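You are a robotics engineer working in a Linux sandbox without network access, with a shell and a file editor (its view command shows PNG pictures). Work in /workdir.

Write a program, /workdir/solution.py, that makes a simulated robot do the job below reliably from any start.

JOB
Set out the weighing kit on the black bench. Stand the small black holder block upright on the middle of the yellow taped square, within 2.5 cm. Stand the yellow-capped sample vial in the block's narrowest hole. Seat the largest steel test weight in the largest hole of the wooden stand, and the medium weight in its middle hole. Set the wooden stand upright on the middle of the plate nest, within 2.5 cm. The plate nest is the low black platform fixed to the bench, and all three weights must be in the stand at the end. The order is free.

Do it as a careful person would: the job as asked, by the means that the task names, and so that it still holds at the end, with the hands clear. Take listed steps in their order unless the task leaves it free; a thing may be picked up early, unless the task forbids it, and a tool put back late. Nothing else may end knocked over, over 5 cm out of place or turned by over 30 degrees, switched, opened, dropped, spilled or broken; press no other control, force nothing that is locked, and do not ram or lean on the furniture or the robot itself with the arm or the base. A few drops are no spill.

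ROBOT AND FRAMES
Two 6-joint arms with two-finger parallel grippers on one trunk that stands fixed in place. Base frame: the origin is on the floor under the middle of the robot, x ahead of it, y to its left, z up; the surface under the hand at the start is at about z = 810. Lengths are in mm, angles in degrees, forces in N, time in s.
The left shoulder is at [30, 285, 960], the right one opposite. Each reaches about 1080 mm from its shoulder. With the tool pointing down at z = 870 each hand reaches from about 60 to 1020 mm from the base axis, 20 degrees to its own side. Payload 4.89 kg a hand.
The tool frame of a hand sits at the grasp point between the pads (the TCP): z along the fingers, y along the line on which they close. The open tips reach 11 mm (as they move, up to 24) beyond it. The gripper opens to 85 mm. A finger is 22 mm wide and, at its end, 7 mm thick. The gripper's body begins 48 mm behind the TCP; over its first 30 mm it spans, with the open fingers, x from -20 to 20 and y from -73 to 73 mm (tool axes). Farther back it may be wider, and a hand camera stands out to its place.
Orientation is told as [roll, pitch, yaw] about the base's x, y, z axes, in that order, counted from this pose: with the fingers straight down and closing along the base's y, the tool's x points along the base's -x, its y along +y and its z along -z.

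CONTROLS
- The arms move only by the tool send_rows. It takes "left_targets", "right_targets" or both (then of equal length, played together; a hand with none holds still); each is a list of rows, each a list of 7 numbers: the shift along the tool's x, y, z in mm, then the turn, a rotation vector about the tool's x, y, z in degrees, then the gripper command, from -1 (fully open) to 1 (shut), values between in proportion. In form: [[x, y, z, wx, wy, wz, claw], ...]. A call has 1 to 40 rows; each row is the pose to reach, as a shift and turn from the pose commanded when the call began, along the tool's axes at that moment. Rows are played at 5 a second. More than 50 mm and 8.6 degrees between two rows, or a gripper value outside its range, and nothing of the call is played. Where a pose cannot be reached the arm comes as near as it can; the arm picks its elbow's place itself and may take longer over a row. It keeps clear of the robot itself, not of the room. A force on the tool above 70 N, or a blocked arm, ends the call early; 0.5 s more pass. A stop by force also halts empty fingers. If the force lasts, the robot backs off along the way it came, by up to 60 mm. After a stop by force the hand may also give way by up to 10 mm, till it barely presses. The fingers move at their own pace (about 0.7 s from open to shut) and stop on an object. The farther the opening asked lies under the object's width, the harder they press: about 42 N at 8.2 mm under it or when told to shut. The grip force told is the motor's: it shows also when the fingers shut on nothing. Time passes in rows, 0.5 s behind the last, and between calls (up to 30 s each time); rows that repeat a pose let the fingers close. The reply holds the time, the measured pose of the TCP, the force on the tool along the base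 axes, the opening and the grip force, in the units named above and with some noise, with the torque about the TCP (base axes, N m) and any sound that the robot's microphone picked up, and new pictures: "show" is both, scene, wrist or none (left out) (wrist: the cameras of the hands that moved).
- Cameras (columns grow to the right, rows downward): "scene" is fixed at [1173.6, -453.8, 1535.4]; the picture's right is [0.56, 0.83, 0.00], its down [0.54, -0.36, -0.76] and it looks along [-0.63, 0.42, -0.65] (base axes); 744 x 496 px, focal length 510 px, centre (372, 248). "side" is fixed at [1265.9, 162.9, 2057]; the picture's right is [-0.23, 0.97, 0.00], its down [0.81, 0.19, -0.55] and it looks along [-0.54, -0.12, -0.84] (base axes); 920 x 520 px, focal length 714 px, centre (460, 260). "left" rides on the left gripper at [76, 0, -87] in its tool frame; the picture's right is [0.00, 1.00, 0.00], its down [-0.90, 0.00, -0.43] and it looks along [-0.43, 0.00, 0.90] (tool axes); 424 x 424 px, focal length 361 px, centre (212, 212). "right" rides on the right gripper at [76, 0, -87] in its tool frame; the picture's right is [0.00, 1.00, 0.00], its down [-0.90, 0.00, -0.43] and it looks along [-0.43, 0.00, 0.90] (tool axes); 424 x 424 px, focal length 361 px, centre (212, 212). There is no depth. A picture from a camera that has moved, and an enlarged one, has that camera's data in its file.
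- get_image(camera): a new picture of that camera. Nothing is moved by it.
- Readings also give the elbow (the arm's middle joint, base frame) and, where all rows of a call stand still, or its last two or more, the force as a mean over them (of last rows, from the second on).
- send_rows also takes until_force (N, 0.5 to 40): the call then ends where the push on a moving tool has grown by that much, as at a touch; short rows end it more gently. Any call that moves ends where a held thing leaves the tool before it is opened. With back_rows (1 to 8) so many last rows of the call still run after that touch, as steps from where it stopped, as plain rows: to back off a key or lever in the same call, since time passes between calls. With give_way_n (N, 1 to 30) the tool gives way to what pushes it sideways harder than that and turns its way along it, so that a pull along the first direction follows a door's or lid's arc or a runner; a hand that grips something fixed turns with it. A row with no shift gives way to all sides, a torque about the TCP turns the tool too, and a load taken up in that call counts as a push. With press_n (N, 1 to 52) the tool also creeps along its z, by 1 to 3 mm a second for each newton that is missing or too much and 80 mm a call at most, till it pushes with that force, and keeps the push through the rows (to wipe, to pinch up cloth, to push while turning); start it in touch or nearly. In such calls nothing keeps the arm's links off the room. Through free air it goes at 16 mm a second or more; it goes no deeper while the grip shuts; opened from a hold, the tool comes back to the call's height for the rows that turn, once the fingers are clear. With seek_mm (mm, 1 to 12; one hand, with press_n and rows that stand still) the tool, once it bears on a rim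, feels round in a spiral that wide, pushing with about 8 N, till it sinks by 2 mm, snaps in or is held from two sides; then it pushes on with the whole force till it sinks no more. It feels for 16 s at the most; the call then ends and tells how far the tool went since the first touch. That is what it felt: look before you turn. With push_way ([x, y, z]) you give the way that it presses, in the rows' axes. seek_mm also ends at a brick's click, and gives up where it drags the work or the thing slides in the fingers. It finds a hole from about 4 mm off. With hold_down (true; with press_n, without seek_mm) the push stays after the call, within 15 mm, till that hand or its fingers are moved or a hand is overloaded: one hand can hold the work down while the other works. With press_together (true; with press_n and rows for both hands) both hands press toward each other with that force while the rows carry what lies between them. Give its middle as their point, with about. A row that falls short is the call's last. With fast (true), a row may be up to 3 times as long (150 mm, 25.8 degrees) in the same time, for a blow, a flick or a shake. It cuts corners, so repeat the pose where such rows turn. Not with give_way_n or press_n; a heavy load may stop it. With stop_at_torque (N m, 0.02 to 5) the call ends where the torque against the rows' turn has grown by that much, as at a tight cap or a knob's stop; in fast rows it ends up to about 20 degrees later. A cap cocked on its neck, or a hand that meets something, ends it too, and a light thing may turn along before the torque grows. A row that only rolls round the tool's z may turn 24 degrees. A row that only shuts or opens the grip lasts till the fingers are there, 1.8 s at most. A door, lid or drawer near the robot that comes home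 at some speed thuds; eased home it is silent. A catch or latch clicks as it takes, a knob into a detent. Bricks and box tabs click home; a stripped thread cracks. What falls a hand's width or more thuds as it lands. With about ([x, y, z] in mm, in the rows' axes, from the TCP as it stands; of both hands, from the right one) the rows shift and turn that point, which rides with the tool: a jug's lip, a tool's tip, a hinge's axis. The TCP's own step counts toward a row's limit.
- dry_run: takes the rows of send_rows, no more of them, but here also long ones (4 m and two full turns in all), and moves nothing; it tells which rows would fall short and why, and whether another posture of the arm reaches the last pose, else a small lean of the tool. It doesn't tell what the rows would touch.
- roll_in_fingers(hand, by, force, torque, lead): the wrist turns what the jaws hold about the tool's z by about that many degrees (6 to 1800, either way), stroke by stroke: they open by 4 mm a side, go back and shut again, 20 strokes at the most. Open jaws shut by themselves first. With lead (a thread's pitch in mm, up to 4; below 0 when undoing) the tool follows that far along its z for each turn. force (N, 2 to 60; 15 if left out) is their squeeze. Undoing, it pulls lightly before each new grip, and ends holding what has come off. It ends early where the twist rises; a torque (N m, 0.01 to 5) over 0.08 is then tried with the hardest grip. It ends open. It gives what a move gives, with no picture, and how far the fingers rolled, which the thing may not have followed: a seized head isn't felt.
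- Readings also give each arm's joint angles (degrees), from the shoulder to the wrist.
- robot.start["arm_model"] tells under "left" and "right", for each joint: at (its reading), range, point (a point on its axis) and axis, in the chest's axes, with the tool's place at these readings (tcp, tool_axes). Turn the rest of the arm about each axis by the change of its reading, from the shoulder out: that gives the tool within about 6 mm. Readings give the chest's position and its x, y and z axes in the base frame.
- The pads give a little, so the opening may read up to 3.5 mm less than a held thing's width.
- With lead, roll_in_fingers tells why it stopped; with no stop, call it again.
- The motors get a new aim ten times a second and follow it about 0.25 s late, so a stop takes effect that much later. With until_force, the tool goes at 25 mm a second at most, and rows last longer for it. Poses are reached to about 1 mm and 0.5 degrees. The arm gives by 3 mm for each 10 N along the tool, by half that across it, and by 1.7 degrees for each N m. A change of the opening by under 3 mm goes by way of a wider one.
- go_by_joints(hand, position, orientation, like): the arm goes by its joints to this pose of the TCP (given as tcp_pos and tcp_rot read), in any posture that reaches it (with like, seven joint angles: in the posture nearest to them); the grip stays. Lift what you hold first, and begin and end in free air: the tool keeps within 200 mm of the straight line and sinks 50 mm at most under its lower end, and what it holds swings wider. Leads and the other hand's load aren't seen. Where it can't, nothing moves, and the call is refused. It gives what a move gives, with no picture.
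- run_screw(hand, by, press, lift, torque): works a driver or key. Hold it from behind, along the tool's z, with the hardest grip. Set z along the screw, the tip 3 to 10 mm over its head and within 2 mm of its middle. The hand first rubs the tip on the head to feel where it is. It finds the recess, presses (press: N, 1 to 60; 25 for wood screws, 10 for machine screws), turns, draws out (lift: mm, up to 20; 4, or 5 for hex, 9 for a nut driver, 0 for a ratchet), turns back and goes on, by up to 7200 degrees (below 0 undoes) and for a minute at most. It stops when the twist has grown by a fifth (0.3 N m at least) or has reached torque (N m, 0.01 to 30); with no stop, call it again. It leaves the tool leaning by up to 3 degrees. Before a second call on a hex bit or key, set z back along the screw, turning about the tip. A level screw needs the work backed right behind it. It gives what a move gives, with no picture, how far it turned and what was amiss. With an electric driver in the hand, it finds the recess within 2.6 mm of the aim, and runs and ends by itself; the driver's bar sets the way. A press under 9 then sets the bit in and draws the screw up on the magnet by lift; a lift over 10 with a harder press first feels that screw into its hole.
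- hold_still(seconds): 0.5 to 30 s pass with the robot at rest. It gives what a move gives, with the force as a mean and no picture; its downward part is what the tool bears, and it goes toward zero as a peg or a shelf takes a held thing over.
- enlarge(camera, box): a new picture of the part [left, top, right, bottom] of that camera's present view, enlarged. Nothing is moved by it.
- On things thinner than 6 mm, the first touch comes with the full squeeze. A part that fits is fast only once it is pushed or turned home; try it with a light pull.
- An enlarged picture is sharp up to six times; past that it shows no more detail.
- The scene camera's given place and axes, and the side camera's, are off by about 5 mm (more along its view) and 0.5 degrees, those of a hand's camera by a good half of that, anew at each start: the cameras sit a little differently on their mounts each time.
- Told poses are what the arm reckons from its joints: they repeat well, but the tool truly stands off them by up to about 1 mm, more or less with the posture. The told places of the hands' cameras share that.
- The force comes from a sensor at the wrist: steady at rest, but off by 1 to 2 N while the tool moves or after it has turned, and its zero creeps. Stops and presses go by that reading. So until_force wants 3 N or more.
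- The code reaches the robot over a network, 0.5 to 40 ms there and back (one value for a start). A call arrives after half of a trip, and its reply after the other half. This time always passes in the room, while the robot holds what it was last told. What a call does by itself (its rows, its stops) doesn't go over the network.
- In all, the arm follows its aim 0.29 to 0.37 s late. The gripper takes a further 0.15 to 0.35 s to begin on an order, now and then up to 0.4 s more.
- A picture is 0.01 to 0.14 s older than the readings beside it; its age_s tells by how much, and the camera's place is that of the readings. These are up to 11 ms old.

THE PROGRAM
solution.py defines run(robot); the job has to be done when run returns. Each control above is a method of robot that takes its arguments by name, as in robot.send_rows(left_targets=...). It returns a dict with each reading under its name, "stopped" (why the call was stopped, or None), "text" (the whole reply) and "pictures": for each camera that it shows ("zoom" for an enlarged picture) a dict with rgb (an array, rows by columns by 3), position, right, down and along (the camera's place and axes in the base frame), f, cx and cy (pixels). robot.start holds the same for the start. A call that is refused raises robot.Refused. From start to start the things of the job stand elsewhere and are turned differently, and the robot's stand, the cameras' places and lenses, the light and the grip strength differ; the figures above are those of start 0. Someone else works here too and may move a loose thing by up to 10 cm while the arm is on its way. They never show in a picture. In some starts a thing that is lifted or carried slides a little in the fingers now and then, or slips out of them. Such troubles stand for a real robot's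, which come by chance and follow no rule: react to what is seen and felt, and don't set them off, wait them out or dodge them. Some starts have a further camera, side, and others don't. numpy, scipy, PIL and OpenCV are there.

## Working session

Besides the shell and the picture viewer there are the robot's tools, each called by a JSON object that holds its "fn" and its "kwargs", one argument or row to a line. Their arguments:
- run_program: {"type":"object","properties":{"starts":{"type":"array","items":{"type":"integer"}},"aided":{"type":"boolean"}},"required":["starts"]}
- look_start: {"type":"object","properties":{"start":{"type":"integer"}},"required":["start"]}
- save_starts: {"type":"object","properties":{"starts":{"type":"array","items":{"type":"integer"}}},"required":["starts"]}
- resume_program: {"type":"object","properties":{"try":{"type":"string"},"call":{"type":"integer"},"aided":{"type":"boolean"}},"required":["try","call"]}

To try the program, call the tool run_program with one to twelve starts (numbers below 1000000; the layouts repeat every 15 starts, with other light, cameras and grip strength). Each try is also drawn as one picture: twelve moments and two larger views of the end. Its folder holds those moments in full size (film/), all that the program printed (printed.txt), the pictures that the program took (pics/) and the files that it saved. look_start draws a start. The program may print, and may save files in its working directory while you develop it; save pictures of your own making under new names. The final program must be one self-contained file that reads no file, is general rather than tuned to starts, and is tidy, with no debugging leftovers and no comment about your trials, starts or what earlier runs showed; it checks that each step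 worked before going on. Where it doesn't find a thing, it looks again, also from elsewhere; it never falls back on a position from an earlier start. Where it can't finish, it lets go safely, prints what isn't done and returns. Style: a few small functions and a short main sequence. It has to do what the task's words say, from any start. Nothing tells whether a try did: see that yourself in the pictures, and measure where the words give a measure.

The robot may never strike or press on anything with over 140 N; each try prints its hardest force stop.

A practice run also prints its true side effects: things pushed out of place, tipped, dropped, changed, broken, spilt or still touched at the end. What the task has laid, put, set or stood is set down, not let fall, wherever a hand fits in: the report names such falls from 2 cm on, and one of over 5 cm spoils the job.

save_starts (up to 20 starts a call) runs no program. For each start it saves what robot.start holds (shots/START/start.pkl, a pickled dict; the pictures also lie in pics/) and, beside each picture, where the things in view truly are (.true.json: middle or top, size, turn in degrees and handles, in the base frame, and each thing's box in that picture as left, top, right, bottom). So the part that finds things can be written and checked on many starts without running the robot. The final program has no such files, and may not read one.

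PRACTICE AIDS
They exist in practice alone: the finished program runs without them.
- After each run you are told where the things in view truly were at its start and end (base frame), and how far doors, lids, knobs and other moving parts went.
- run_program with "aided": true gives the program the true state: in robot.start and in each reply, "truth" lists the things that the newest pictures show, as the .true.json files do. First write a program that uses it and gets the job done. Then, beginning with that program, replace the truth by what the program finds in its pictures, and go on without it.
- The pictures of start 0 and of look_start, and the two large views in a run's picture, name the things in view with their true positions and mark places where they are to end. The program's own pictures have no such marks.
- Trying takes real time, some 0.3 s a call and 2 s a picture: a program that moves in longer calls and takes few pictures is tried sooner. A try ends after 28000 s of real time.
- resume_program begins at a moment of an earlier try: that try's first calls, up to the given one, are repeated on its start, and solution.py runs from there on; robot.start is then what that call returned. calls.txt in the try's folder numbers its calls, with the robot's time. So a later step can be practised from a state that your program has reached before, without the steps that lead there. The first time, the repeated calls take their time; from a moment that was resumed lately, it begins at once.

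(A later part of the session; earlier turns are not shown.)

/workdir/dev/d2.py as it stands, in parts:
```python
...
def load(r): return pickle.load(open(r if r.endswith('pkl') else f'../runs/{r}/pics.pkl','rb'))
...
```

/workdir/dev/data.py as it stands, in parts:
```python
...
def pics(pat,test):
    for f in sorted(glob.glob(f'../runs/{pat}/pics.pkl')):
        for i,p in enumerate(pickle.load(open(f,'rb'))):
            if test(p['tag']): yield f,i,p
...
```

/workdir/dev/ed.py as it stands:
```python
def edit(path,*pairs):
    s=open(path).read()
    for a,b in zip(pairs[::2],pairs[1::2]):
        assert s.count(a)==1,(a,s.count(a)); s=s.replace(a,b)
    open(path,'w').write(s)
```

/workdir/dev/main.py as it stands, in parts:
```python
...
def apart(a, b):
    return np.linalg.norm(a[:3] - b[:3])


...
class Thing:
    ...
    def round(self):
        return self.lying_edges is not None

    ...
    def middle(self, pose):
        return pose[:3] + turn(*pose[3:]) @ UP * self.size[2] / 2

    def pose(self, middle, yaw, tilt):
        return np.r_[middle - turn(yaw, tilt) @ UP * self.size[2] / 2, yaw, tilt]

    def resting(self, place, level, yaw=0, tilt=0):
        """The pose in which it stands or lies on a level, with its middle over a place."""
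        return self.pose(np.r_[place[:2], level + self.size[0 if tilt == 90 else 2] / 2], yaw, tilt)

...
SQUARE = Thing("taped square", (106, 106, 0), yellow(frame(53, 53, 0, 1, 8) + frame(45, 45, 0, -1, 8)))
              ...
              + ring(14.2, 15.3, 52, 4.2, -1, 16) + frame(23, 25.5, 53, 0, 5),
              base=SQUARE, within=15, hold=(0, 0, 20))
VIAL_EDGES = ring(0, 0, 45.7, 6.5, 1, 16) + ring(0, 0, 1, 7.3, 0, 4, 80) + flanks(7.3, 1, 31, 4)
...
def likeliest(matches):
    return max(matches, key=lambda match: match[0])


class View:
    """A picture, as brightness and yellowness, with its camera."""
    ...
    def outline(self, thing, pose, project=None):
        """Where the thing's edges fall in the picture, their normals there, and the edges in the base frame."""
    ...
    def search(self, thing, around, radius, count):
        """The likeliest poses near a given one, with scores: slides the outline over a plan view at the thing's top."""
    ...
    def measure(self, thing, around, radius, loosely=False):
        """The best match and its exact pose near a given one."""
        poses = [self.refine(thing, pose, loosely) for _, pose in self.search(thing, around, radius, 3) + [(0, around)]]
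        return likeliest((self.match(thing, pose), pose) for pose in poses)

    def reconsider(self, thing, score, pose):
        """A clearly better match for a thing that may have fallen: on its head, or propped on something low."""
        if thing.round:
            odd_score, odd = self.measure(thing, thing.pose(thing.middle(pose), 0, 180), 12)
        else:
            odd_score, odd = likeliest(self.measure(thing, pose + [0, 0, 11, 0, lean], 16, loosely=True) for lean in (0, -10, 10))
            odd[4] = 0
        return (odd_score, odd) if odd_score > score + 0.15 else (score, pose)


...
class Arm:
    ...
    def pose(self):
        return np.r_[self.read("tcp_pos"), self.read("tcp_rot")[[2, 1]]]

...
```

```bash
cd /workdir/dev; cat > fp2.py <<'E'
import pickle, glob, numpy as np, main as M
from PIL import Image, ImageDraw
np.set_printoptions(precision=1, suppress=True)
T = {t.name: t for t in M.KIT}; ims = []
for f in sorted(glob.glob('../runs/032_*/pics.pkl')):
    for p in pickle.load(open(f, 'rb')):
        if p['tag'] not in T: continue
        t = T[p['tag']]; v = M.View(p, p['err'], p['opening'], p['cast'])
        s, plain = v.measure(t, p['guess'], 16); s2, odd = v.reconsider(t, s, plain)
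        print(f[8:20], t.name, round(s, 2), plain, round(s2, 2), odd, 'dist', round(M.apart(v.position, plain)), [round(v.measure(r, plain, 16)[0], 2) for r in (M.LARGE, M.MEDIUM, M.SMALL)] if t.round else '')
        im = Image.fromarray(p['rgb']); d = ImageDraw.Draw(im)
        for x, y in v.outline(t, odd)[0]: d.ellipse([x-2, y-2, x+2, y+2], fill='red')
        ims.append(im.resize((256, 256)))
sheet = Image.new('RGB', (256 * len(ims), 256)); [sheet.paste(im, (256 * i, 0)) for i, im in enumerate(ims)]; sheet.save('a.png')
print('--- true odd cases')
N = {'largest weight': 'hundred gram test weight', 'medium weight': 'fifty gram test weight', 'wooden stand': 'test weight stand', 'holder block': 'vial holder block'}
for f in sorted(glob.glob('../runs/02[4-8]_*/pics.pkl')):
    for p in pickle.load(open(f, 'rb')):
        if p['tag'] not in N: continue
        tr = p['T'].get(N[p['tag']]); t = T[p['tag']]
        if not tr or p['guess'][4] == 90 or M.apart(np.array(tr['centre'][:2]), p['guess'][:2]) > 20: continue
        if (tr.get('tilt', 0) > 170) if t.round else (2 < tr.get('tilt', 0) < 60 or 815 < tr['foot_top_z'][0] < 835):
            v = M.View(p, p['err'], p['opening'], p['cast']); g = t.resting(p['guess'], 810, p['guess'][3])
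            s, plain = v.measure(t, g, 16); s2, odd = v.reconsider(t, s, plain)
            print(f[8:20], t.name[:8], f'{s:.2f} {s2:.2f} d{M.apart(v.position, plain):.0f}', end=' | ')
E
python3 fp2.py
```

```text
032_start201 largest weight 0.58 [414.  255.5 821.  271.9  90. ] 0.58 [414.  255.5 821.  271.9  90. ] dist 357 [np.float64(0.52), np.float64(0.41), np.float64(0.39)]
032_start59/ holder block 0.38 [376.4 261.  810.  339.8   0. ] 0.59 [376.6 267.8 812.5 181.3   0. ] dist 349 
032_start59/ medium weight 0.69 [ 369.1 -180.1  810.     0.     0. ] 0.95 [ 370.4 -180.   840.     0.   180. ] dist 301 [np.float64(0.9), np.float64(0.69), np.float64(0.37)]
032_start60/ holder block 0.48 [ 918.3 -105.6  810.   178.1    0. ] 0.76 [ 911.6 -106.8  813.9  174.1    0. ] dist 298 
032_start62/ medium weight 0.64 [430.8  -3.8 810.    0.    0. ] 0.93 [430.1  -2.5 840.    0.  180. ] dist 304 [np.float64(0.82), np.float64(0.63), np.float64(0.53)]
--- true odd cases
026_start45/ largest  0.67 0.96 d226 | 026_start45/ largest  0.59 0.92 d206 | 026_start45/ largest  0.57 0.94 d204 | 026_start45/ largest  0.57 0.94 d204 | 026_start45/ largest  0.54 0.70 d255 | 026_start45/ largest  0.60 0.78 d354 | 026_start45/ largest  0.55 0.93 d206 | 026_start45/ largest  0.60 0.60 d255 | 026_start45/ largest  0.73 0.73 d206 | 026_start45/ largest  0.51 0.79 d212 | 026_start45/ wooden s 0.35 0.35 d207 | 026_start45/ wooden s 0.28 0.60 d208 | 026_start45/ wooden s 0.33 0.51 d213 | 026_start45/ wooden s 0.44 0.75 d250 | 026_start45/ largest  0.31 0.31 d250 | 026_start45/ largest  0.29 0.29 d257 | 026_start45/ largest  0.31 0.31 d357 | 026_start45/ largest  0.47 0.62 d452 | 026_start45/ largest  0.48 0.48 d452 | 026_start45/ largest  0.46 0.65 d430 | 026_start45/ wooden s 0.40 0.73 d424 | 026_start45/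 wooden s 0.40 0.76 d424 | 026_start45/ wooden s 0.45 0.74 d251 | 026_start45/ wooden s 0.44 0.74 d251 | 026_start45/ wooden s 0.47 0.76 d216 | 026_start45/ wooden s 0.46 0.75 d216 | 026_start45/ wooden s 0.36 0.62 d182 | 026_start45/ wooden s 0.39 0.63 d181 | 026_start45/ wooden s 0.41 0.60 d181 | 026_start45/ largest  0.53 0.86 d245 | 026_start45/ largest  0.45 0.45 d285 | 026_start46/ largest  0.63 0.90 d221 | 026_start46/ largest  0.51 0.79 d198 | 026_start46/ largest  0.52 0.80 d198 | 026_start46/ largest  0.58 0.91 d248 | 026_start46/ largest  0.63 0.91 d348 | 026_start46/ largest  0.53 0.83 d199 | 026_start46/ largest  0.61 0.81 d199 | 026_start46/ largest  0.58 0.82 d205 | 026_start47/ largest  0.66 0.93 d218 | 026_start47/ largest  0.53 0.89 d198 | 026_start47/ largest  0.53 0.87 d198 | 026_start47/ largest  0.56 0.76 d247 | 026_start47/ largest  0.65 0.65 d347 | 026_start47/ largest  0.52 0.82 d197 | 026_start47/ largest  0.60 0.60 d247 | 026_start47/ largest  0.47 0.83 d197 | 026_start47/ largest  0.60 0.60 d247 | 026_start47/ largest  0.50 0.83 d196 | 026_start47/ largest  0.62 0.62 d246 | 026_start47/ largest  0.49 0.84 d197 | 026_start47/ largest  0.59 0.59 d246 | 026_start47/ largest  0.59 0.59 d246 | 026_start47/ largest  0.51 0.84 d197 | 026_start47/ largest  0.59 0.59 d246 | 026_start47/ largest  0.53 0.85 d197 | 026_start47/ largest  0.57 0.73 d247 | 026_start47/ largest  0.66 0.66 d346 | 026_start47/ largest  0.49 0.81 d196 | 026_start47/ largest  0.60 0.60 d247 | 026_start47/ largest  0.52 0.85 d197 | 026_start47/ largest  0.58 0.58 d246 | 026_start47/ largest  0.48 0.84 d197 | 026_start47/ largest  0.60 0.60 d246 | 026_start47/ largest  0.59 0.59 d246 | 026_start47/ largest  0.52 0.84 d197 | 026_start47/ largest  0.62 0.62 d246 | 026_start47/ largest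  0.47 0.82 d197 | 026_start47/ largest  0.60 0.60 d246 | 026_start47/ largest  0.50 0.82 d197 | 026_start47/ largest  0.59 0.59 d247 | 026_start47/ largest  0.53 0.81 d197 | 026_start47/ largest  0.61 0.61 d246 | 026_start47/ largest  0.52 0.83 d197 | 026_start47/ largest  0.61 0.61 d247 | 026_start47/ largest  0.59 0.59 d247 | 026_start47/ largest  0.48 0.80 d196 | 026_start47/ largest  0.60 0.60 d246 | 026_start47/ largest  0.52 0.81 d197 | 026_start47/ largest  0.58 0.58 d246 | 026_start47/ largest  0.49 0.83 d197 | 026_start47/ largest  0.59 0.59 d246 | 026_start47/ largest  0.48 0.85 d197 | 026_start47/ largest  0.60 0.60 d246 | 026_start47/ largest  0.51 0.80 d197 | 026_start47/ largest  0.62 0.62 d246 | 026_start47/ largest  0.62 0.62 d246 | 026_start47/ largest  0.49 0.83 d197 | 026_start47/ largest  0.61 0.61 d246 | 026_start47/ largest  0.51 0.82 d197 | 026_start47/ largest  0.58 0.58 d246 | 026_start47/ largest  0.65 0.65 d346 | 026_start47/ largest  0.49 0.81 d197 | 026_start47/ largest  0.59 0.59 d247 | 026_start47/ largest  0.53 0.85 d197 | 026_start47/ largest  0.60 0.60 d246 | 026_start47/ largest  0.46 0.83 d197 | 026_start47/ largest  0.60 0.60 d246 | 026_start47/ largest  0.59 0.59 d246 | 026_start47/ largest  0.47 0.86 d196 | 026_start47/ largest  0.58 0.58 d246 | 026_start47/ largest  0.65 0.65 d346 | 026_start47/ largest  0.52 0.82 d197 | 026_start47/ largest  0.59 0.59 d247 | 026_start47/ largest  0.46 0.81 d196 | 026_start47/ largest  0.60 0.60 d246 | 026_start47/ largest  0.52 0.84 d197 | 026_start47/ largest  0.59 0.59 d247 | 026_start47/ largest  0.53 0.81 d197 | 026_start47/ largest  0.59 0.59 d246 | 026_start47/ largest  0.58 0.74 d246 | 026_start47/ largest  0.60 0.60 d246 | 026_start47/ largest  0.49 0.84 d197 | 026_start47/ largest  0.60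 0.60 d246 | 026_start47/ largest  0.53 0.83 d197 | 026_start47/ largest  0.56 0.56 d246 | 026_start47/ largest  0.65 0.65 d346 | 026_start47/ largest  0.51 0.83 d196 | 026_start47/ largest  0.61 0.61 d246 | 026_start47/ largest  0.56 0.87 d196 | 026_start47/ largest  0.58 0.58 d247 | 026_start47/ largest  0.64 0.64 d346 | 026_start47/ largest  0.50 0.82 d197 | 026_start47/ largest  0.60 0.60 d247 | 026_start47/ largest  0.59 0.59 d247 | 026_start47/ largest  0.50 0.80 d197 | 026_start47/ largest  0.58 0.58 d247 | 026_start47/ largest  0.64 0.64 d346 | 026_start47/ largest  0.49 0.80 d196 | 026_start47/ largest  0.60 0.60 d246 | 026_start47/ largest  0.48 0.80 d197 | 026_start47/ largest  0.58 0.58 d246 | 026_start47/ largest  0.51 0.83 d198 | 026_start47/ largest  0.59 0.59 d245 | 026_start47/ largest  0.46 0.83 d197 | 026_start47/ largest  0.61 0.61 d246 | 026_start47/ largest  0.60 0.75 d246 | 026_start47/ largest  0.49 0.85 d197 | 026_start47/ largest  0.60 0.60 d247 | 026_start47/ largest  0.49 0.85 d197 | 026_start47/ largest  0.60 0.60 d246 | 026_start47/ largest  0.51 0.81 d198 | 026_start47/ largest  0.59 0.59 d245 | 026_start47/ largest  0.50 0.82 d197 | 026_start47/ largest  0.60 0.60 d246 | 026_start47/ largest  0.49 0.84 d197 | 026_start47/ largest  0.61 0.61 d247 | 026_start47/ largest  0.62 0.62 d246 | 026_start47/ largest  0.50 0.84 d197 | 026_start47/ largest  0.61 0.61 d246 | 026_start47/ largest  0.48 0.83 d197 | 026_start47/ largest  0.58 0.58 d247 | 026_start47/ largest  0.50 0.82 d196 | 026_start47/ largest  0.59 0.59 d246 | 026_start47/ largest  0.54 0.82 d197 | 026_start47/ largest  0.61 0.61 d246 | 026_start47/ largest  0.58 0.81 d197 | 026_start47/ largest  0.50 0.83 d197 | 026_start47/ largest  0.49 0.83 d197 | 026_start47/ largest  0.49 0.83 d197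 | 026_start47/ largest  0.50 0.83 d197 | 026_start47/ largest  0.50 0.83 d197 | 026_start47/ largest  0.50 0.83 d197 | 026_start47/ largest  0.51 0.83 d197 | 026_start47/ largest  0.51 0.83 d197 | 026_start49/ wooden s 0.33 0.64 d202 | 026_start49/ wooden s 0.31 0.68 d202 | 026_start49/ wooden s 0.39 0.66 d202 | 026_start49/ wooden s 0.47 0.74 d252 | 026_start49/ wooden s 0.46 0.74 d252 | 026_start49/ wooden s 0.45 0.73 d251 | 026_start49/ wooden s 0.47 0.75 d252 | 026_start49/ wooden s 0.32 0.70 d200 | 026_start49/ wooden s 0.39 0.83 d253 | 026_start49/ wooden s 0.44 0.74 d352 | 026_start49/ wooden s 0.33 0.72 d200 | 026_start49/ wooden s 0.40 0.79 d252 | 026_start49/ wooden s 0.34 0.70 d203 | 026_start49/ wooden s 0.41 0.78 d252 | 026_start49/ wooden s 0.34 0.67 d202 | 026_start49/ wooden s 0.42 0.78 d252 | 026_start49/ wooden s 0.33 0.70 d203 | 026_start49/ wooden s 0.42 0.79 d253 | 026_start49/ wooden s 0.41 0.78 d253 | 026_start49/ wooden s 0.41 0.77 d253 | 026_start49/ wooden s 0.43 0.77 d253 | 026_start49/ wooden s 0.40 0.68 d224 | 026_start49/ wooden s 0.43 0.79 d253 | 026_start49/ wooden s 0.39 0.39 d217 | 026_start49/ wooden s 0.42 0.42 d217 | 026_start49/ wooden s 0.42 0.75 d217 | 026_start49/ wooden s 0.35 0.76 d190 | 026_start49/ wooden s 0.35 0.77 d190 | 026_start49/ wooden s 0.34 0.77 d190 | 026_start49/ wooden s 0.42 0.81 d252 | 026_start49/ wooden s 0.32 0.72 d199 | 026_start49/ wooden s 0.34 0.74 d199 | 026_start49/ wooden s 0.42 0.80 d251 | 026_start49/ wooden s 0.31 0.72 d202 | 026_start49/ wooden s 0.45 0.77 d252 | 026_start49/ wooden s 0.34 0.70 d203 | 026_start49/ wooden s 0.43 0.78 d252 | 026_start49/ wooden s 0.34 0.71 d203 | 026_start49/ wooden s 0.43 0.79 d252 | 026_start49/ wooden s 0.44 0.77 d252 | 026_start49/ wooden s 0.46 0.74 d252 | 026_start49/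 wooden s 0.43 0.75 d252 | 026_start49/ wooden s 0.33 0.70 d202 | 026_start49/ wooden s 0.43 0.80 d252 | 026_start49/ wooden s 0.32 0.69 d202 | 026_start49/ wooden s 0.41 0.77 d252 | 026_start49/ wooden s 0.33 0.69 d202 | 026_start49/ wooden s 0.43 0.78 d252 | 026_start49/ wooden s 0.33 0.71 d203 | 026_start49/ wooden s 0.42 0.79 d252 | 026_start49/ wooden s 0.34 0.70 d203 | 026_start49/ wooden s 0.33 0.70 d203 | 026_start49/ wooden s 0.45 0.77 d252 | 026_start49/ wooden s 0.45 0.77 d252 | 026_start49/ wooden s 0.45 0.75 d252 | 026_start49/ wooden s 0.45 0.74 d252 | 026_start49/ wooden s 0.34 0.72 d202 | 026_start49/ wooden s 0.42 0.75 d252 | 026_start49/ wooden s 0.34 0.68 d203 | 026_start49/ wooden s 0.41 0.77 d252 | 026_start49/ wooden s 0.34 0.69 d202 | 026_start49/ wooden s 0.42 0.76 d252 | 026_start49/ wooden s 0.36 0.73 d202 | 026_start49/ wooden s 0.44 0.78 d252 | 026_start49/ wooden s 0.34 0.71 d201 | 026_start49/ wooden s 0.45 0.79 d253 | 026_start49/ wooden s 0.45 0.78 d253 | 026_start49/ wooden s 0.43 0.78 d253 | 026_start49/ wooden s 0.42 0.77 d253 | 026_start49/ wooden s 0.34 0.72 d203 | 026_start49/ wooden s 0.43 0.77 d252 | 026_start49/ wooden s 0.33 0.69 d203 | 026_start49/ wooden s 0.45 0.79 d252 | 026_start49/ wooden s 0.34 0.71 d203 | 026_start49/ wooden s 0.44 0.79 d252 | 026_start49/ wooden s 0.34 0.71 d203 | 026_start49/ wooden s 0.43 0.78 d252 | 026_start49/ wooden s 0.32 0.70 d202 | 026_start49/ wooden s 0.44 0.78 d252 | 026_start49/ wooden s 0.43 0.78 d252 | 026_start49/ wooden s 0.42 0.77 d252 | 026_start49/ wooden s 0.43 0.76 d252 | 026_start49/ wooden s 0.32 0.70 d202 | 026_start49/ wooden s 0.43 0.78 d251 | 026_start49/ wooden s 0.34 0.65 d203 | 026_start49/ wooden s 0.42 0.81 d252 | 026_start49/ wooden s 0.36 0.73 d201 | 026_start49/ wooden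 s 0.44 0.79 d252 | 026_start49/ wooden s 0.33 0.69 d203 | 026_start49/ wooden s 0.34 0.71 d203 | 026_start49/ wooden s 0.42 0.76 d252 | 026_start49/ wooden s 0.33 0.68 d202 | 026_start49/ wooden s 0.42 0.78 d252 | 026_start49/ wooden s 0.44 0.80 d252 | 026_start49/ wooden s 0.43 0.78 d252 | 026_start49/ wooden s 0.42 0.79 d252 | 026_start49/ wooden s 0.33 0.70 d203 | 026_start49/ wooden s 0.34 0.70 d203 | 026_start49/ wooden s 0.44 0.79 d252 | 026_start49/ wooden s 0.32 0.69 d203 | 026_start49/ wooden s 0.44 0.77 d252 | 026_start49/ wooden s 0.35 0.71 d202 | 026_start49/ wooden s 0.33 0.71 d202 | 026_start49/ wooden s 0.44 0.80 d252 | 026_start49/ wooden s 0.34 0.70 d202 | 026_start49/ wooden s 0.41 0.79 d252 | 026_start49/ wooden s 0.33 0.72 d202 | 026_start49/ wooden s 0.42 0.77 d252 | 026_start49/ wooden s 0.41 0.78 d252 | 026_start49/ wooden s 0.43 0.77 d252 | 026_start49/ wooden s 0.42 0.77 d252 | 026_start49/ wooden s 0.34 0.72 d202 | 026_start49/ wooden s 0.43 0.79 d253 | 026_start49/ wooden s 0.34 0.71 d202 | 026_start49/ wooden s 0.35 0.71 d202 | 026_start49/ wooden s 0.43 0.76 d251 | 026_start49/ wooden s 0.32 0.65 d203 | 026_start49/ wooden s 0.43 0.80 d252 | 026_start49/ wooden s 0.33 0.72 d203 | 026_start49/ wooden s 0.43 0.80 d252 | 026_start49/ wooden s 0.35 0.70 d202 | 026_start49/ wooden s 0.34 0.70 d202 | 026_start49/ wooden s 0.43 0.77 d252 | 026_start49/ wooden s 0.42 0.78 d252 | 026_start49/ wooden s 0.44 0.76 d252 | 026_start49/ wooden s 0.43 0.79 d252 | 026_start49/ wooden s 0.35 0.71 d203 | 026_start49/ wooden s 0.43 0.81 d252 | 026_start49/ wooden s 0.32 0.70 d203 | 026_start49/ wooden s 0.43 0.78 d251 | 026_start49/ wooden s 0.34 0.67 d203 | 026_start49/ wooden s 0.44 0.81 d252 | 026_start49/ wooden s 0.32 0.69 d202 | 026_start49/ wooden s 0.44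 0.79 d253 | 026_start49/ wooden s 0.33 0.68 d201 | 026_start49/ wooden s 0.43 0.78 d252 | 026_start49/ wooden s 0.43 0.78 d252 | 026_start49/ wooden s 0.43 0.78 d252 | 026_start49/ wooden s 0.38 0.74 d242 | 026_start49/ wooden s 0.35 0.73 d242 | 026_start49/ wooden s 0.52 0.78 d342 | 026_start49/ wooden s 0.52 0.77 d342 | 026_start49/ wooden s 0.50 0.78 d342 | 026_start49/ wooden s 0.52 0.77 d342 | 026_start49/ wooden s 0.32 0.56 d201 | 026_start49/ wooden s 0.32 0.50 d201 | 026_start49/ wooden s 0.45 0.81 d252 | 026_start49/ wooden s 0.34 0.71 d202 | 026_start49/ wooden s 0.45 0.77 d252 | 026_start49/ wooden s 0.35 0.71 d202 | 026_start49/ wooden s 0.45 0.78 d253 | 026_start49/ wooden s 0.33 0.71 d202 | 026_start49/ wooden s 0.43 0.79 d252 | 026_start49/ wooden s 0.32 0.69 d202 | 026_start49/ wooden s 0.33 0.70 d203 | 026_start49/ wooden s 0.43 0.79 d252 | 026_start49/ wooden s 0.43 0.77 d252 | 026_start49/ wooden s 0.45 0.79 d252 | 026_start49/ wooden s 0.44 0.79 d252 | 026_start49/ wooden s 0.39 0.83 d211 | 026_start49/ wooden s 0.32 0.85 d211 | 026_start49/ wooden s 0.33 0.83 d211 | 026_start49/ wooden s 0.47 0.75 d253 | 026_start49/ wooden s 0.45 0.75 d253 | 026_start49/ wooden s 0.38 0.54 d195 | 026_start49/ wooden s 0.38 0.54 d195 | 026_start49/ wooden s 0.43 0.73 d253 | 026_start49/ wooden s 0.36 0.54 d195 | 026_start49/ wooden s 0.36 0.56 d195 | 026_start49/ wooden s 0.49 0.72 d253 | 026_start49/ wooden s 0.34 0.51 d195 | 026_start49/ wooden s 0.45 0.74 d252 | 026_start49/ wooden s 0.34 0.55 d195 | 026_start49/ wooden s 0.50 0.76 d252 | 026_start49/ wooden s 0.36 0.57 d196 | 026_start49/ wooden s 0.37 0.53 d196 | 026_start49/ wooden s 0.51 0.74 d253 | 026_start49/ wooden s 0.51 0.76 d253 | 026_start49/ wooden s 0.46 0.46 d227 | 026_start49/ wooden s 0.47 0.81 d258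 | 026_start49/ wooden s 0.45 0.81 d257 | 026_start49/ wooden s 0.45 0.82 d258 | 026_start49/ wooden s 0.44 0.81 d258 | 026_start49/ wooden s 0.48 0.82 d258 | 026_start49/ wooden s 0.45 0.82 d257 | 026_start49/ wooden s 0.46 0.81 d258 | 026_start49/ wooden s 0.47 0.80 d257 | 026_start49/ wooden s 0.44 0.81 d258 | 026_start49/ wooden s 0.47 0.78 d258 | 026_start49/ wooden s 0.48 0.77 d258 | 026_start49/ wooden s 0.41 0.67 d187 | 026_start49/ wooden s 0.36 0.68 d192 | 026_start49/ wooden s 0.32 0.69 d192 | 026_start49/ wooden s 0.31 0.68 d192 | 026_start50/ wooden s 0.38 0.38 d196 | 026_start50/ wooden s 0.38 0.38 d196 | 026_start50/ wooden s 0.47 0.47 d246 | 026_start50/ wooden s 0.30 0.72 d228 | 026_start50/ wooden s 0.29 0.69 d229 | 026_start50/ wooden s 0.43 0.82 d245 | 026_start50< truncated 8116 characters >oden s 0.38 0.64 d189 | 026_start50/ wooden s 0.38 0.73 d189 | 026_start50/ wooden s 0.45 0.75 d246 | 026_start50/ wooden s 0.45 0.74 d246 | 026_start50/ wooden s 0.45 0.74 d246 | 026_start50/ wooden s 0.45 0.74 d246 | 026_start50/ wooden s 0.38 0.68 d188 | 026_start50/ wooden s 0.45 0.73 d246 | 026_start50/ wooden s 0.36 0.71 d188 | 026_start50/ wooden s 0.44 0.72 d245 | 026_start50/ wooden s 0.38 0.72 d188 | 026_start50/ wooden s 0.28 0.71 d189 | 026_start50/ wooden s 0.42 0.75 d246 | 026_start50/ wooden s 0.37 0.72 d187 | 026_start50/ wooden s 0.45 0.72 d246 | 026_start50/ wooden s 0.35 0.70 d188 | 026_start50/ wooden s 0.42 0.73 d246 | 026_start50/ wooden s 0.47 0.74 d246 | 026_start50/ wooden s 0.44 0.72 d246 | 026_start50/ wooden s 0.45 0.73 d246 | 026_start50/ wooden s 0.38 0.72 d188 | 026_start50/ wooden s 0.22 0.71 d188 | 026_start50/ wooden s 0.43 0.72 d246 | 026_start50/ wooden s 0.35 0.72 d188 | 026_start50/ wooden s 0.22 0.69 d188 | 026_start50/ wooden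 s 0.42 0.73 d246 | 026_start50/ wooden s 0.34 0.72 d188 | 026_start50/ wooden s 0.36 0.73 d189 | 026_start50/ wooden s 0.43 0.74 d246 | 026_start50/ wooden s 0.35 0.71 d188 | 026_start50/ wooden s 0.26 0.68 d188 | 026_start50/ wooden s 0.43 0.74 d246 | 026_start50/ wooden s 0.36 0.72 d188 | 026_start50/ wooden s 0.25 0.60 d188 | 026_start50/ wooden s 0.47 0.73 d246 | 026_start50/ wooden s 0.47 0.73 d245 | 026_start50/ wooden s 0.45 0.73 d245 | 026_start50/ wooden s 0.44 0.73 d245 | 026_start50/ wooden s 0.37 0.72 d189 | 026_start50/ wooden s 0.30 0.68 d189 | 026_start50/ wooden s 0.40 0.73 d246 | 026_start50/ wooden s 0.35 0.74 d188 | 026_start50/ wooden s 0.35 0.66 d189 | 026_start50/ wooden s 0.43 0.73 d246 | 026_start50/ wooden s 0.36 0.72 d188 | 026_start50/ wooden s 0.44 0.73 d246 | 026_start50/ wooden s 0.34 0.73 d187 | 026_start50/ wooden s 0.26 0.71 d188 | 026_start50/ wooden s 0.42 0.74 d246 | 026_start50/ wooden s 0.36 0.72 d188 | 026_start50/ wooden s 0.30 0.68 d188 | 026_start50/ wooden s 0.43 0.74 d246 | 026_start50/ wooden s 0.44 0.75 d246 | 026_start50/ wooden s 0.44 0.74 d246 | 026_start50/ wooden s 0.45 0.74 d252 | 026_start50/ wooden s 0.36 0.72 d187 | 026_start50/ wooden s 0.37 0.71 d188 | 026_start50/ wooden s 0.42 0.75 d246 | 026_start50/ wooden s 0.36 0.72 d187 | 026_start50/ wooden s 0.26 0.64 d187 | 026_start50/ wooden s 0.46 0.73 d246 | 026_start50/ wooden s 0.37 0.73 d188 | 026_start50/ wooden s 0.37 0.72 d189 | 026_start50/ wooden s 0.43 0.72 d246 | 026_start50/ wooden s 0.34 0.73 d188 | 026_start50/ wooden s 0.21 0.71 d188 | 026_start50/ wooden s 0.45 0.74 d246 | 026_start50/ wooden s 0.36 0.72 d188 | 026_start50/ wooden s 0.24 0.71 d188 | 026_start50/ wooden s 0.44 0.75 d245 | 026_start50/ wooden s 0.45 0.74 d245 | 026_start50/ wooden s 0.47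 0.74 d245 | 026_start50/ wooden s 0.45 0.73 d245 | 026_start50/ wooden s 0.36 0.71 d188 | 026_start50/ wooden s 0.26 0.62 d188 | 026_start50/ wooden s 0.43 0.71 d246 | 026_start50/ wooden s 0.33 0.73 d188 | 026_start50/ wooden s 0.24 0.69 d189 | 026_start50/ wooden s 0.46 0.74 d246 | 026_start50/ wooden s 0.36 0.72 d188 | 026_start50/ wooden s 0.37 0.69 d188 | 026_start50/ wooden s 0.42 0.73 d246 | 026_start50/ wooden s 0.34 0.72 d188 | 026_start50/ wooden s 0.25 0.62 d188 | 027_start45/ medium w 0.64 0.97 d223 | 027_start45/ medium w 0.64 0.96 d236 | 027_start45/ medium w 0.81 0.81 d243 | 027_start45/ medium w 0.63 0.94 d235 | 027_start45/ wooden s 0.33 0.72 d213 | 027_start45/ wooden s 0.30 0.73 d213 | 027_start45/ wooden s 0.29 0.74 d213 | 027_start45/ wooden s 0.42 0.80 d251 | 027_start45/ wooden s 0.39 0.84 d251 | 027_start45/ wooden s 0.40 0.81 d251 | 027_start45/ wooden s 0.50 0.86 d351 | 027_start45/ wooden s 0.52 0.83 d351 | 027_start45/ wooden s 0.49 0.84 d351 | 027_start45/ wooden s 0.49 0.77 d436 | 027_start45/ wooden s 0.45 0.77 d437 | 027_start45/ wooden s 0.48 0.78 d436 | 027_start45/ wooden s 0.44 0.75 d348 | 027_start45/ wooden s 0.42 0.73 d349 | 027_start45/ wooden s 0.40 0.74 d349 | 027_start45/ wooden s 0.42 0.79 d314 | 027_start45/ wooden s 0.41 0.78 d314 | 027_start45/ wooden s 0.40 0.78 d314 | 027_start45/ wooden s 0.45 0.84 d426 | 027_start45/ wooden s 0.45 0.83 d426 | 027_start45/ wooden s 0.46 0.65 d463 | 027_start45/ wooden s 0.46 0.65 d463 | 027_start45/ wooden s 0.42 0.76 d457 | 027_start45/ wooden s 0.43 0.76 d457 | 027_start45/ wooden s 0.42 0.73 d350 | 027_start45/ wooden s 0.40 0.73 d350 | 027_start45/ wooden s 0.42 0.78 d314 | 027_start45/ wooden s 0.37 0.78 d314 | 027_start45/ wooden s 0.54 0.85 d423 | 027_start45/ wooden s 0.48 0.83 d422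 | 027_start45/ wooden s 0.45 0.67 d464 | 027_start45/ wooden s 0.50 0.68 d463 | 027_start45/ wooden s 0.43 0.76 d457 | 027_start45/ wooden s 0.40 0.76 d457 | 027_start45/ wooden s 0.43 0.75 d350 | 027_start45/ wooden s 0.41 0.75 d350 | 027_start45/ wooden s 0.41 0.77 d313 | 027_start45/ wooden s 0.42 0.77 d313 | 027_start45/ wooden s 0.45 0.75 d441 | 027_start45/ wooden s 0.43 0.74 d441 | 027_start45/ wooden s 0.44 0.64 d457 | 027_start45/ wooden s 0.43 0.64 d457 | 027_start45/ wooden s 0.43 0.76 d350 | 027_start45/ wooden s 0.39 0.74 d349 | 027_start45/ wooden s 0.43 0.78 d314 | 027_start45/ wooden s 0.39 0.79 d313 | 027_start45/ wooden s 0.47 0.84 d424 | 027_start45/ wooden s 0.51 0.82 d424 | 027_start45/ wooden s 0.47 0.66 d463 | 027_start45/ wooden s 0.44 0.65 d463 | 027_start45/ wooden s 0.44 0.77 d457 | 027_start45/ wooden s 0.43 0.77 d457 | 027_start45/ wooden s 0.42 0.75 d347 | 027_start45/ wooden s 0.41 0.79 d314 | 027_start45/ wooden s 0.41 0.79 d314 | 027_start45/ wooden s 0.43 0.82 d423 | 027_start45/ wooden s 0.49 0.83 d423 | 027_start45/ wooden s 0.46 0.65 d463 | 027_start45/ wooden s 0.51 0.51 d463 | 027_start45/ wooden s 0.45 0.76 d457 | 027_start45/ wooden s 0.42 0.76 d457 | 027_start45/ wooden s 0.42 0.75 d349 | 027_start45/ wooden s 0.42 0.75 d347 | 027_start45/ wooden s 0.42 0.77 d314 | 027_start45/ wooden s 0.38 0.77 d314 | 027_start45/ wooden s 0.53 0.84 d422 | 027_start45/ wooden s 0.49 0.83 d422 | 027_start45/ wooden s 0.46 0.66 d463 | 027_start45/ wooden s 0.45 0.65 d463 | 027_start45/ wooden s 0.44 0.77 d457 | 027_start45/ wooden s 0.45 0.77 d457 | 027_start45/ wooden s 0.42 0.74 d348 | 027_start45/ wooden s 0.42 0.75 d347 | 027_start45/ wooden s 0.41 0.79 d314 | 027_start45/ wooden s 0.39 0.79 d314 | 027_start47/ largest  0.55 0.85 d219 | 027_start47/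 largest  0.52 0.84 d236 | 027_start47/ wooden s 0.34 0.56 d197 | 027_start47/ wooden s 0.36 0.61 d197 | 027_start47/ wooden s 0.35 0.35 d196 | 027_start47/ wooden s 0.43 0.75 d247 | 027_start47/ wooden s 0.38 0.74 d247 | 027_start47/ wooden s 0.45 0.74 d347 | 027_start47/ wooden s 0.38 0.38 d451 | 027_start47/ wooden s 0.44 0.44 d559 | 027_start47/ wooden s 0.48 0.48 d550 | 027_start47/ wooden s 0.34 0.64 d443 | 027_start47/ wooden s 0.38 0.63 d321 | 027_start47/ wooden s 0.32 0.61 d322 | 027_start47/ wooden s 0.39 0.39 d310 | 027_start47/ wooden s 0.28 0.64 d323 | 027_start47/ wooden s 0.43 0.43 d323 | 027_start47/ wooden s 0.29 0.62 d323 | 027_start47/ wooden s 0.31 0.61 d323 | 027_start47/ wooden s 0.33 0.58 d322 | 027_start47/ wooden s 0.34 0.63 d323 | 027_start47/ wooden s 0.35 0.62 d323 | 027_start48/ largest  0.70 0.90 d222 | 027_start48/ largest  0.62 0.94 d239 | 027_start48/ wooden s 0.40 0.40 d213 | 027_start48/ wooden s 0.47 0.72 d253 | 027_start48/ wooden s 0.47 0.74 d253 | 027_start48/ wooden s 0.45 0.72 d253 | 027_start48/ wooden s 0.38 0.72 d352 | 027_start48/ wooden s 0.47 0.70 d352 | 027_start48/ wooden s 0.30 0.66 d435 | 027_start48/ wooden s 0.27 0.68 d435 | 027_start48/ wooden s 0.37 0.58 d440 | 027_start48/ wooden s 0.33 0.55 d486 | 027_start48/ wooden s 0.23 0.69 d374 | 027_start48/ wooden s 0.32 0.67 d305 | 027_start48/ wooden s 0.30 0.64 d440 | 027_start48/ wooden s 0.43 0.43 d533 | 027_start48/ wooden s 0.40 0.56 d533 | 027_start48/ wooden s 0.28 0.64 d440 | 027_start48/ wooden s 0.40 0.56 d534 | 027_start48/ wooden s 0.41 0.41 d534 | 027_start48/ wooden s 0.28 0.64 d439 | 027_start48/ wooden s 0.41 0.58 d533 | 027_start48/ wooden s 0.41 0.56 d533 | 027_start48/ wooden s 0.42 0.65 d427 | 027_start48/ wooden s 0.33 0.63 d440 | 027_start48/ wooden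 s 0.39 0.39 d534 | 027_start48/ wooden s 0.40 0.40 d534 | 027_start48/ wooden s 0.34 0.70 d307 | 027_start48/ wooden s 0.31 0.65 d439 | 027_start48/ wooden s 0.41 0.41 d533 | 027_start48/ wooden s 0.38 0.54 d533 | 027_start48/ wooden s 0.31 0.63 d441 | 027_start48/ wooden s 0.39 0.55 d534 | 027_start48/ wooden s 0.37 0.54 d533 | 027_start49/ largest  0.65 0.95 d224 | 027_start49/ largest  0.57 0.91 d242 | 027_start49/ wooden s 0.39 0.73 d252 | 027_start49/ wooden s 0.38 0.74 d252 | 027_start49/ wooden s 0.40 0.56 d542 | 027_start49/ wooden s 0.33 0.64 d444 | 027_start49/ wooden s 0.33 0.62 d445 | 027_start49/ wooden s 0.34 0.62 d444 | 027_start49/ wooden s 0.38 0.57 d455 | 027_start49/ wooden s 0.36 0.55 d455 | 027_start49/ wooden s 0.32 0.60 d444 | 027_start49/ wooden s 0.34 0.53 d445 | 027_start49/ wooden s 0.31 0.50 d445 | 027_start50/ largest  0.61 0.96 d217 | 027_start50/ largest  0.59 0.93 d235 | 027_start50/ wooden s 0.33 0.69 d196 | 027_start50/ wooden s 0.33 0.48 d195 | 027_start50/ wooden s 0.27 0.69 d196 | 027_start50/ wooden s 0.45 0.77 d246 | 027_start50/ wooden s 0.45 0.75 d246 | 027_start50/ wooden s 0.45 0.76 d345 | 027_start50/ wooden s 0.42 0.77 d345 | 027_start50/ wooden s 0.43 0.78 d345 | 027_start50/ wooden s 0.38 0.62 d543 | 027_start50/ wooden s 0.41 0.68 d432 | 027_start50/ wooden s 0.40 0.64 d432 | 027_start50/ wooden s 0.28 0.28 d331 | 027_start50/ wooden s 0.33 0.66 d332 | 027_start50/ wooden s 0.38 0.38 d322 | 027_start50/ wooden s 0.49 0.49 d473 | 027_start50/ wooden s 0.39 0.39 d475 | 027_start50/ wooden s 0.35 0.53 d433 | 027_start50/ wooden s 0.31 0.67 d331 | 027_start50/ wooden s 0.39 0.39 d473 | 027_start50/ wooden s 0.37 0.67 d435 | 027_start50/ wooden s 0.31 0.65 d332 | 027_start50/ wooden s 0.38 0.38 d473 | 027_start50/ wooden s 0.45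 0.45 d472 | 027_start50/ wooden s 0.36 0.65 d435 | 027_start50/ wooden s 0.29 0.64 d332 | 027_start50/ wooden s 0.34 0.66 d436 | 027_start50/ wooden s 0.35 0.66 d434 | 027_start50/ wooden s 0.28 0.52 d327 | 027_start50/ wooden s 0.34 0.69 d437 | 027_start50/ wooden s 0.30 0.62 d327 | 027_start50/ wooden s 0.37 0.37 d436 | 027_start50/ wooden s 0.29 0.57 d328 | 027_start50/ wooden s 0.32 0.69 d437 | 027_start50/ wooden s 0.28 0.53 d328 | 028_start51/ wooden s 0.42 0.42 d209 | 028_start51/ wooden s 0.44 0.44 d209 | 028_start51/ wooden s 0.51 0.69 d250 | 028_start51/ wooden s 0.56 0.56 d250 | 028_start51/ wooden s 0.57 0.73 d250 | 028_start51/ wooden s 0.56 0.56 d250 | 028_start51/ wooden s 0.54 0.54 d250 | 028_start51/ wooden s 0.52 0.69 d250 | 028_start51/ wooden s 0.58 0.58 d250 | 028_start51/ wooden s 0.42 0.66 d250 | 028_start51/ wooden s 0.37 0.55 d201 | 028_start51/ wooden s 0.50 0.76 d257 | 028_start51/ wooden s 0.39 0.56 d202 | 028_start51/ wooden s 0.46 0.75 d259 | 028_start51/ wooden s 0.39 0.55 d202 | 028_start51/ wooden s 0.50 0.72 d259 | 028_start51/ wooden s 0.38 0.55 d201 | 028_start51/ wooden s 0.49 0.73 d258 | 028_start51/ wooden s 0.39 0.54 d202 | 028_start51/ wooden s 0.52 0.75 d260 | 028_start51/ wooden s 0.49 0.76 d260 | 028_start51/ wooden s 0.49 0.76 d260 | 028_start51/ wooden s 0.51 0.76 d260 | 028_start51/ wooden s 0.50 0.75 d260 | 028_start51/ wooden s 0.38 0.53 d202 | 028_start51/ wooden s 0.39 0.39 d202 | 028_start51/ wooden s 0.42 0.74 d260 | 028_start51/ wooden s 0.36 0.55 d200 | 028_start51/ wooden s 0.34 0.52 d200 | 028_start51/ wooden s 0.49 0.74 d259 | 028_start51/ wooden s 0.37 0.53 d202 | 028_start51/ wooden s 0.52 0.73 d259 | 028_start51/ wooden s 0.37 0.56 d203 | 028_start51/ wooden s 0.51 0.74 d259 | 028_start51/ wooden s 0.36 0.54 d202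 | 028_start51/ wooden s 0.45 0.74 d260 | 028_start51/ wooden s 0.50 0.72 d260 | 028_start51/ wooden s 0.49 0.73 d260 | 028_start51/ wooden s 0.52 0.75 d260 | 028_start51/ wooden s 0.47 0.73 d260 | 028_start51/ wooden s 0.50 0.74 d260 | 028_start51/ wooden s 0.39 0.55 d202 | 028_start51/ wooden s 0.36 0.53 d202 | 028_start51/ wooden s 0.53 0.75 d259 | 028_start51/ wooden s 0.36 0.56 d203 | 028_start51/ wooden s 0.43 0.74 d260 | 028_start51/ wooden s 0.51 0.76 d260 | 028_start51/ wooden s 0.35 0.55 d202 | 028_start51/ wooden s 0.52 0.75 d259 | 028_start51/ wooden s 0.37 0.54 d202 | 028_start51/ wooden s 0.36 0.55 d202 | 028_start51/ wooden s 0.47 0.74 d260 | 028_start51/ wooden s 0.37 0.54 d201 | 028_start51/ wooden s 0.47 0.73 d260 | 028_start51/ wooden s 0.53 0.73 d260 | 028_start51/ wooden s 0.49 0.74 d260 | 028_start51/ wooden s 0.51 0.74 d260 | 028_start51/ wooden s 0.51 0.73 d260 | 028_start51/ wooden s 0.48 0.73 d260 | 028_start51/ wooden s 0.37 0.54 d202 | 028_start51/ wooden s 0.54 0.75 d260 | 028_start51/ wooden s 0.35 0.54 d192 | 028_start51/ wooden s 0.54 0.71 d249 | 028_start51/ wooden s 0.38 0.56 d201 | 028_start51/ wooden s 0.48 0.72 d258 | 028_start51/ wooden s 0.46 0.75 d258 | 028_start51/ wooden s 0.34 0.54 d202 | 028_start51/ wooden s 0.36 0.54 d202 | 028_start51/ wooden s 0.49 0.73 d259 | 028_start51/ wooden s 0.53 0.72 d259 | 028_start51/ wooden s 0.38 0.55 d202 | 028_start51/ wooden s 0.50 0.73 d259 | 028_start51/ wooden s 0.51 0.74 d259 | 028_start51/ wooden s 0.51 0.74 d259 | 028_start51/ wooden s 0.51 0.75 d259 | 028_start51/ wooden s 0.48 0.72 d259 | 028_start51/ wooden s 0.53 0.74 d259 | 028_start51/ wooden s 0.37 0.56 d202 | 028_start51/ wooden s 0.37 0.54 d202 | 028_start51/ wooden s 0.50 0.73 d259 | 028_start51/ wooden s 0.49 0.74 d259 | 028_start51/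 wooden s 0.36 0.58 d202 | 028_start51/ wooden s 0.37 0.58 d202 | 028_start52/ wooden s 0.32 0.67 d212 | 028_start52/ wooden s 0.34 0.66 d212 | 028_start52/ wooden s 0.35 0.65 d212 | 028_start52/ wooden s 0.36 0.66 d212 | 028_start52/ wooden s 0.34 0.68 d203 | 028_start53/ wooden s 0.35 0.69 d214 | 028_start53/ wooden s 0.38 0.62 d214 | 028_start53/ wooden s 0.37 0.69 d214 | 028_start53/ wooden s 0.38 0.64 d214 | 028_start53/ wooden s 0.34 0.63 d196 | 028_start53/ wooden s 0.32 0.63 d196 | 028_start54/ wooden s 0.33 0.63 d196 | 028_start54/ wooden s 0.33 0.68 d197 | 028_start54/ wooden s 0.34 0.66 d196 | 028_start54/ wooden s 0.37 0.69 d197 | 028_start54/ wooden s 0.35 0.69 d197 | 028_start54/ wooden s 0.39 0.67 d263 | 028_start54/ wooden s 0.41 0.69 d263 | 028_start54/ wooden s 0.40 0.68 d263 | 028_start54/ wooden s 0.41 0.68 d263 | 028_start54/ wooden s 0.35 0.70 d198 | 028_start55/ wooden s 0.36 0.70 d202 | 028_start55/ wooden s 0.36 0.68 d202 | 028_start55/ wooden s 0.31 0.64 d202 | 028_start55/ wooden s 0.37 0.71 d202 | 028_start55/ wooden s 0.38 0.69 d200 | 028_start56/ wooden s 0.29 0.57 d200 | 028_start56/ wooden s 0.31 0.52 d199 | 028_start56/ wooden s 0.30 0.53 d200 | 028_start56/ wooden s 0.36 0.75 d251 | 028_start56/ wooden s 0.38 0.72 d251 | 028_start56/ wooden s 0.39 0.72 d251 | 028_start56/ wooden s 0.37 0.72 d251 | 028_start56/ wooden s 0.32 0.59 d198 | 
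```

View /workdir/dev/a.png

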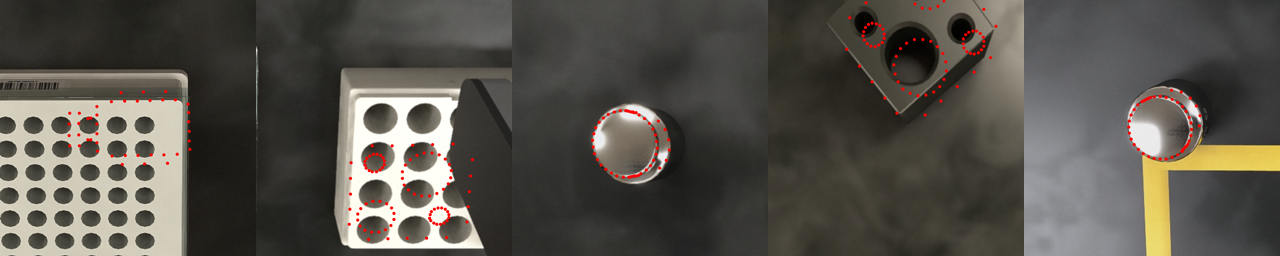

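```bash
cd /workdir/dev; cat > sc.py <<'E'
import glob, re, collections, numpy as np
S = collections.defaultdict(list); R = []
for f in sorted(glob.glob('/workdir/runs/02[0-8]_*/printed.txt')):
    last = {}
    for l in open(f):
        m = re.search(r'pic (\d+) (\w+ \w+) ([-\d.]+) \[([^]]*)\]', l)
        if m: last[m[2]] = (float(m[3]), int(m[1]))
        m = re.search(r'spot (\w+ \w+) \[([^]]*)\] true \[([^]]*)\]', l)
        if m and m[1] in last:
            p, t = [np.array(x.split(), float) for x in (m[2], m[3])]
            if np.hypot(*(p - t)[:2]) < 25:
                if p[4] == 180: R.append(max(s for k, (s, n) in last.items() if k != m[1] and n == last[m[1]][1]))
                elif p[4] == 90 or p[2] == 810: S[m[1], p[4]].append(last[m[1]][0])
for k, v in sorted(S.items()): print(k, len(v), np.round(np.percentile(v, [0, 1, 5, 20, 50]), 2))
print('rivals of upended', len(R), np.round(np.percentile(R, [50, 90, 100]), 2))
E
python3 sc.py
```

```text
('holder block', np.float64(0.0)) 557 [0.63 0.65 0.7  0.74 0.86]
('largest weight', np.float64(0.0)) 311 [0.58 0.58 0.59 0.65 0.87]
('largest weight', np.float64(90.0)) 87 [0.46 0.47 0.49 0.54 0.82]
('medium weight', np.float64(0.0)) 224 [0.64 0.67 0.77 0.82 0.88]
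('medium weight', np.float64(90.0)) 77 [0.59 0.62 0.67 0.73 0.83]
('plate nest', np.float64(0.0)) 59 [0.73 0.73 0.73 0.75 0.8 ]
('sample vial', np.float64(0.0)) 198 [0.81 0.85 0.88 0.91 0.94]
('sample vial', np.float64(90.0)) 21 [0.82 0.83 0.88 0.93 0.95]
('small weight', np.float64(90.0)) 10 [0.59 0.59 0.59 0.6  0.62]
('wooden stand', np.float64(0.0)) 987 [0.4  0.41 0.43 0.45 0.7 ]
rivals of upended 22 [0.38 0.59 0.72]
```

```bash
cd /workdir/dev; python3 - <<'E'
from ed import edit
edit('main.py',
"""            odd_score, odd = self.measure(thing, thing.pose(thing.middle(pose), 0, 180), 12)
        else:
            odd_score, odd = likeliest(self.measure(thing, pose + [0, 0, 11, 0, lean], 16, loosely=True) for lean in (0, -10, 10))
            odd[4] = 0
        return (odd_score, odd) if odd_score > score + 0.15 else (score, pose)
""",
"""            odd_score, odd = self.measure(thing, thing.pose(thing.middle(pose), 0, 180), 12)
            return likeliest([(score, pose), (odd_score - 0.15, odd)])
        odd_score, odd = likeliest(self.measure(thing, pose + [0, 0, 11, 0, lean], 16, loosely=True) for lean in (0, -10, 10))
        return (odd_score, np.r_[odd[:4], 0]) if odd_score > score + 0.15 else (score, pose)
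""",
"base=SQUARE, within=15,", "base=SQUARE, sure=0.62, within=15,")
E
cp main.py main_v6.py; cp main.py ../solution.py; cd ..; python3 -c "import solution"
```

```text
(no output)
```

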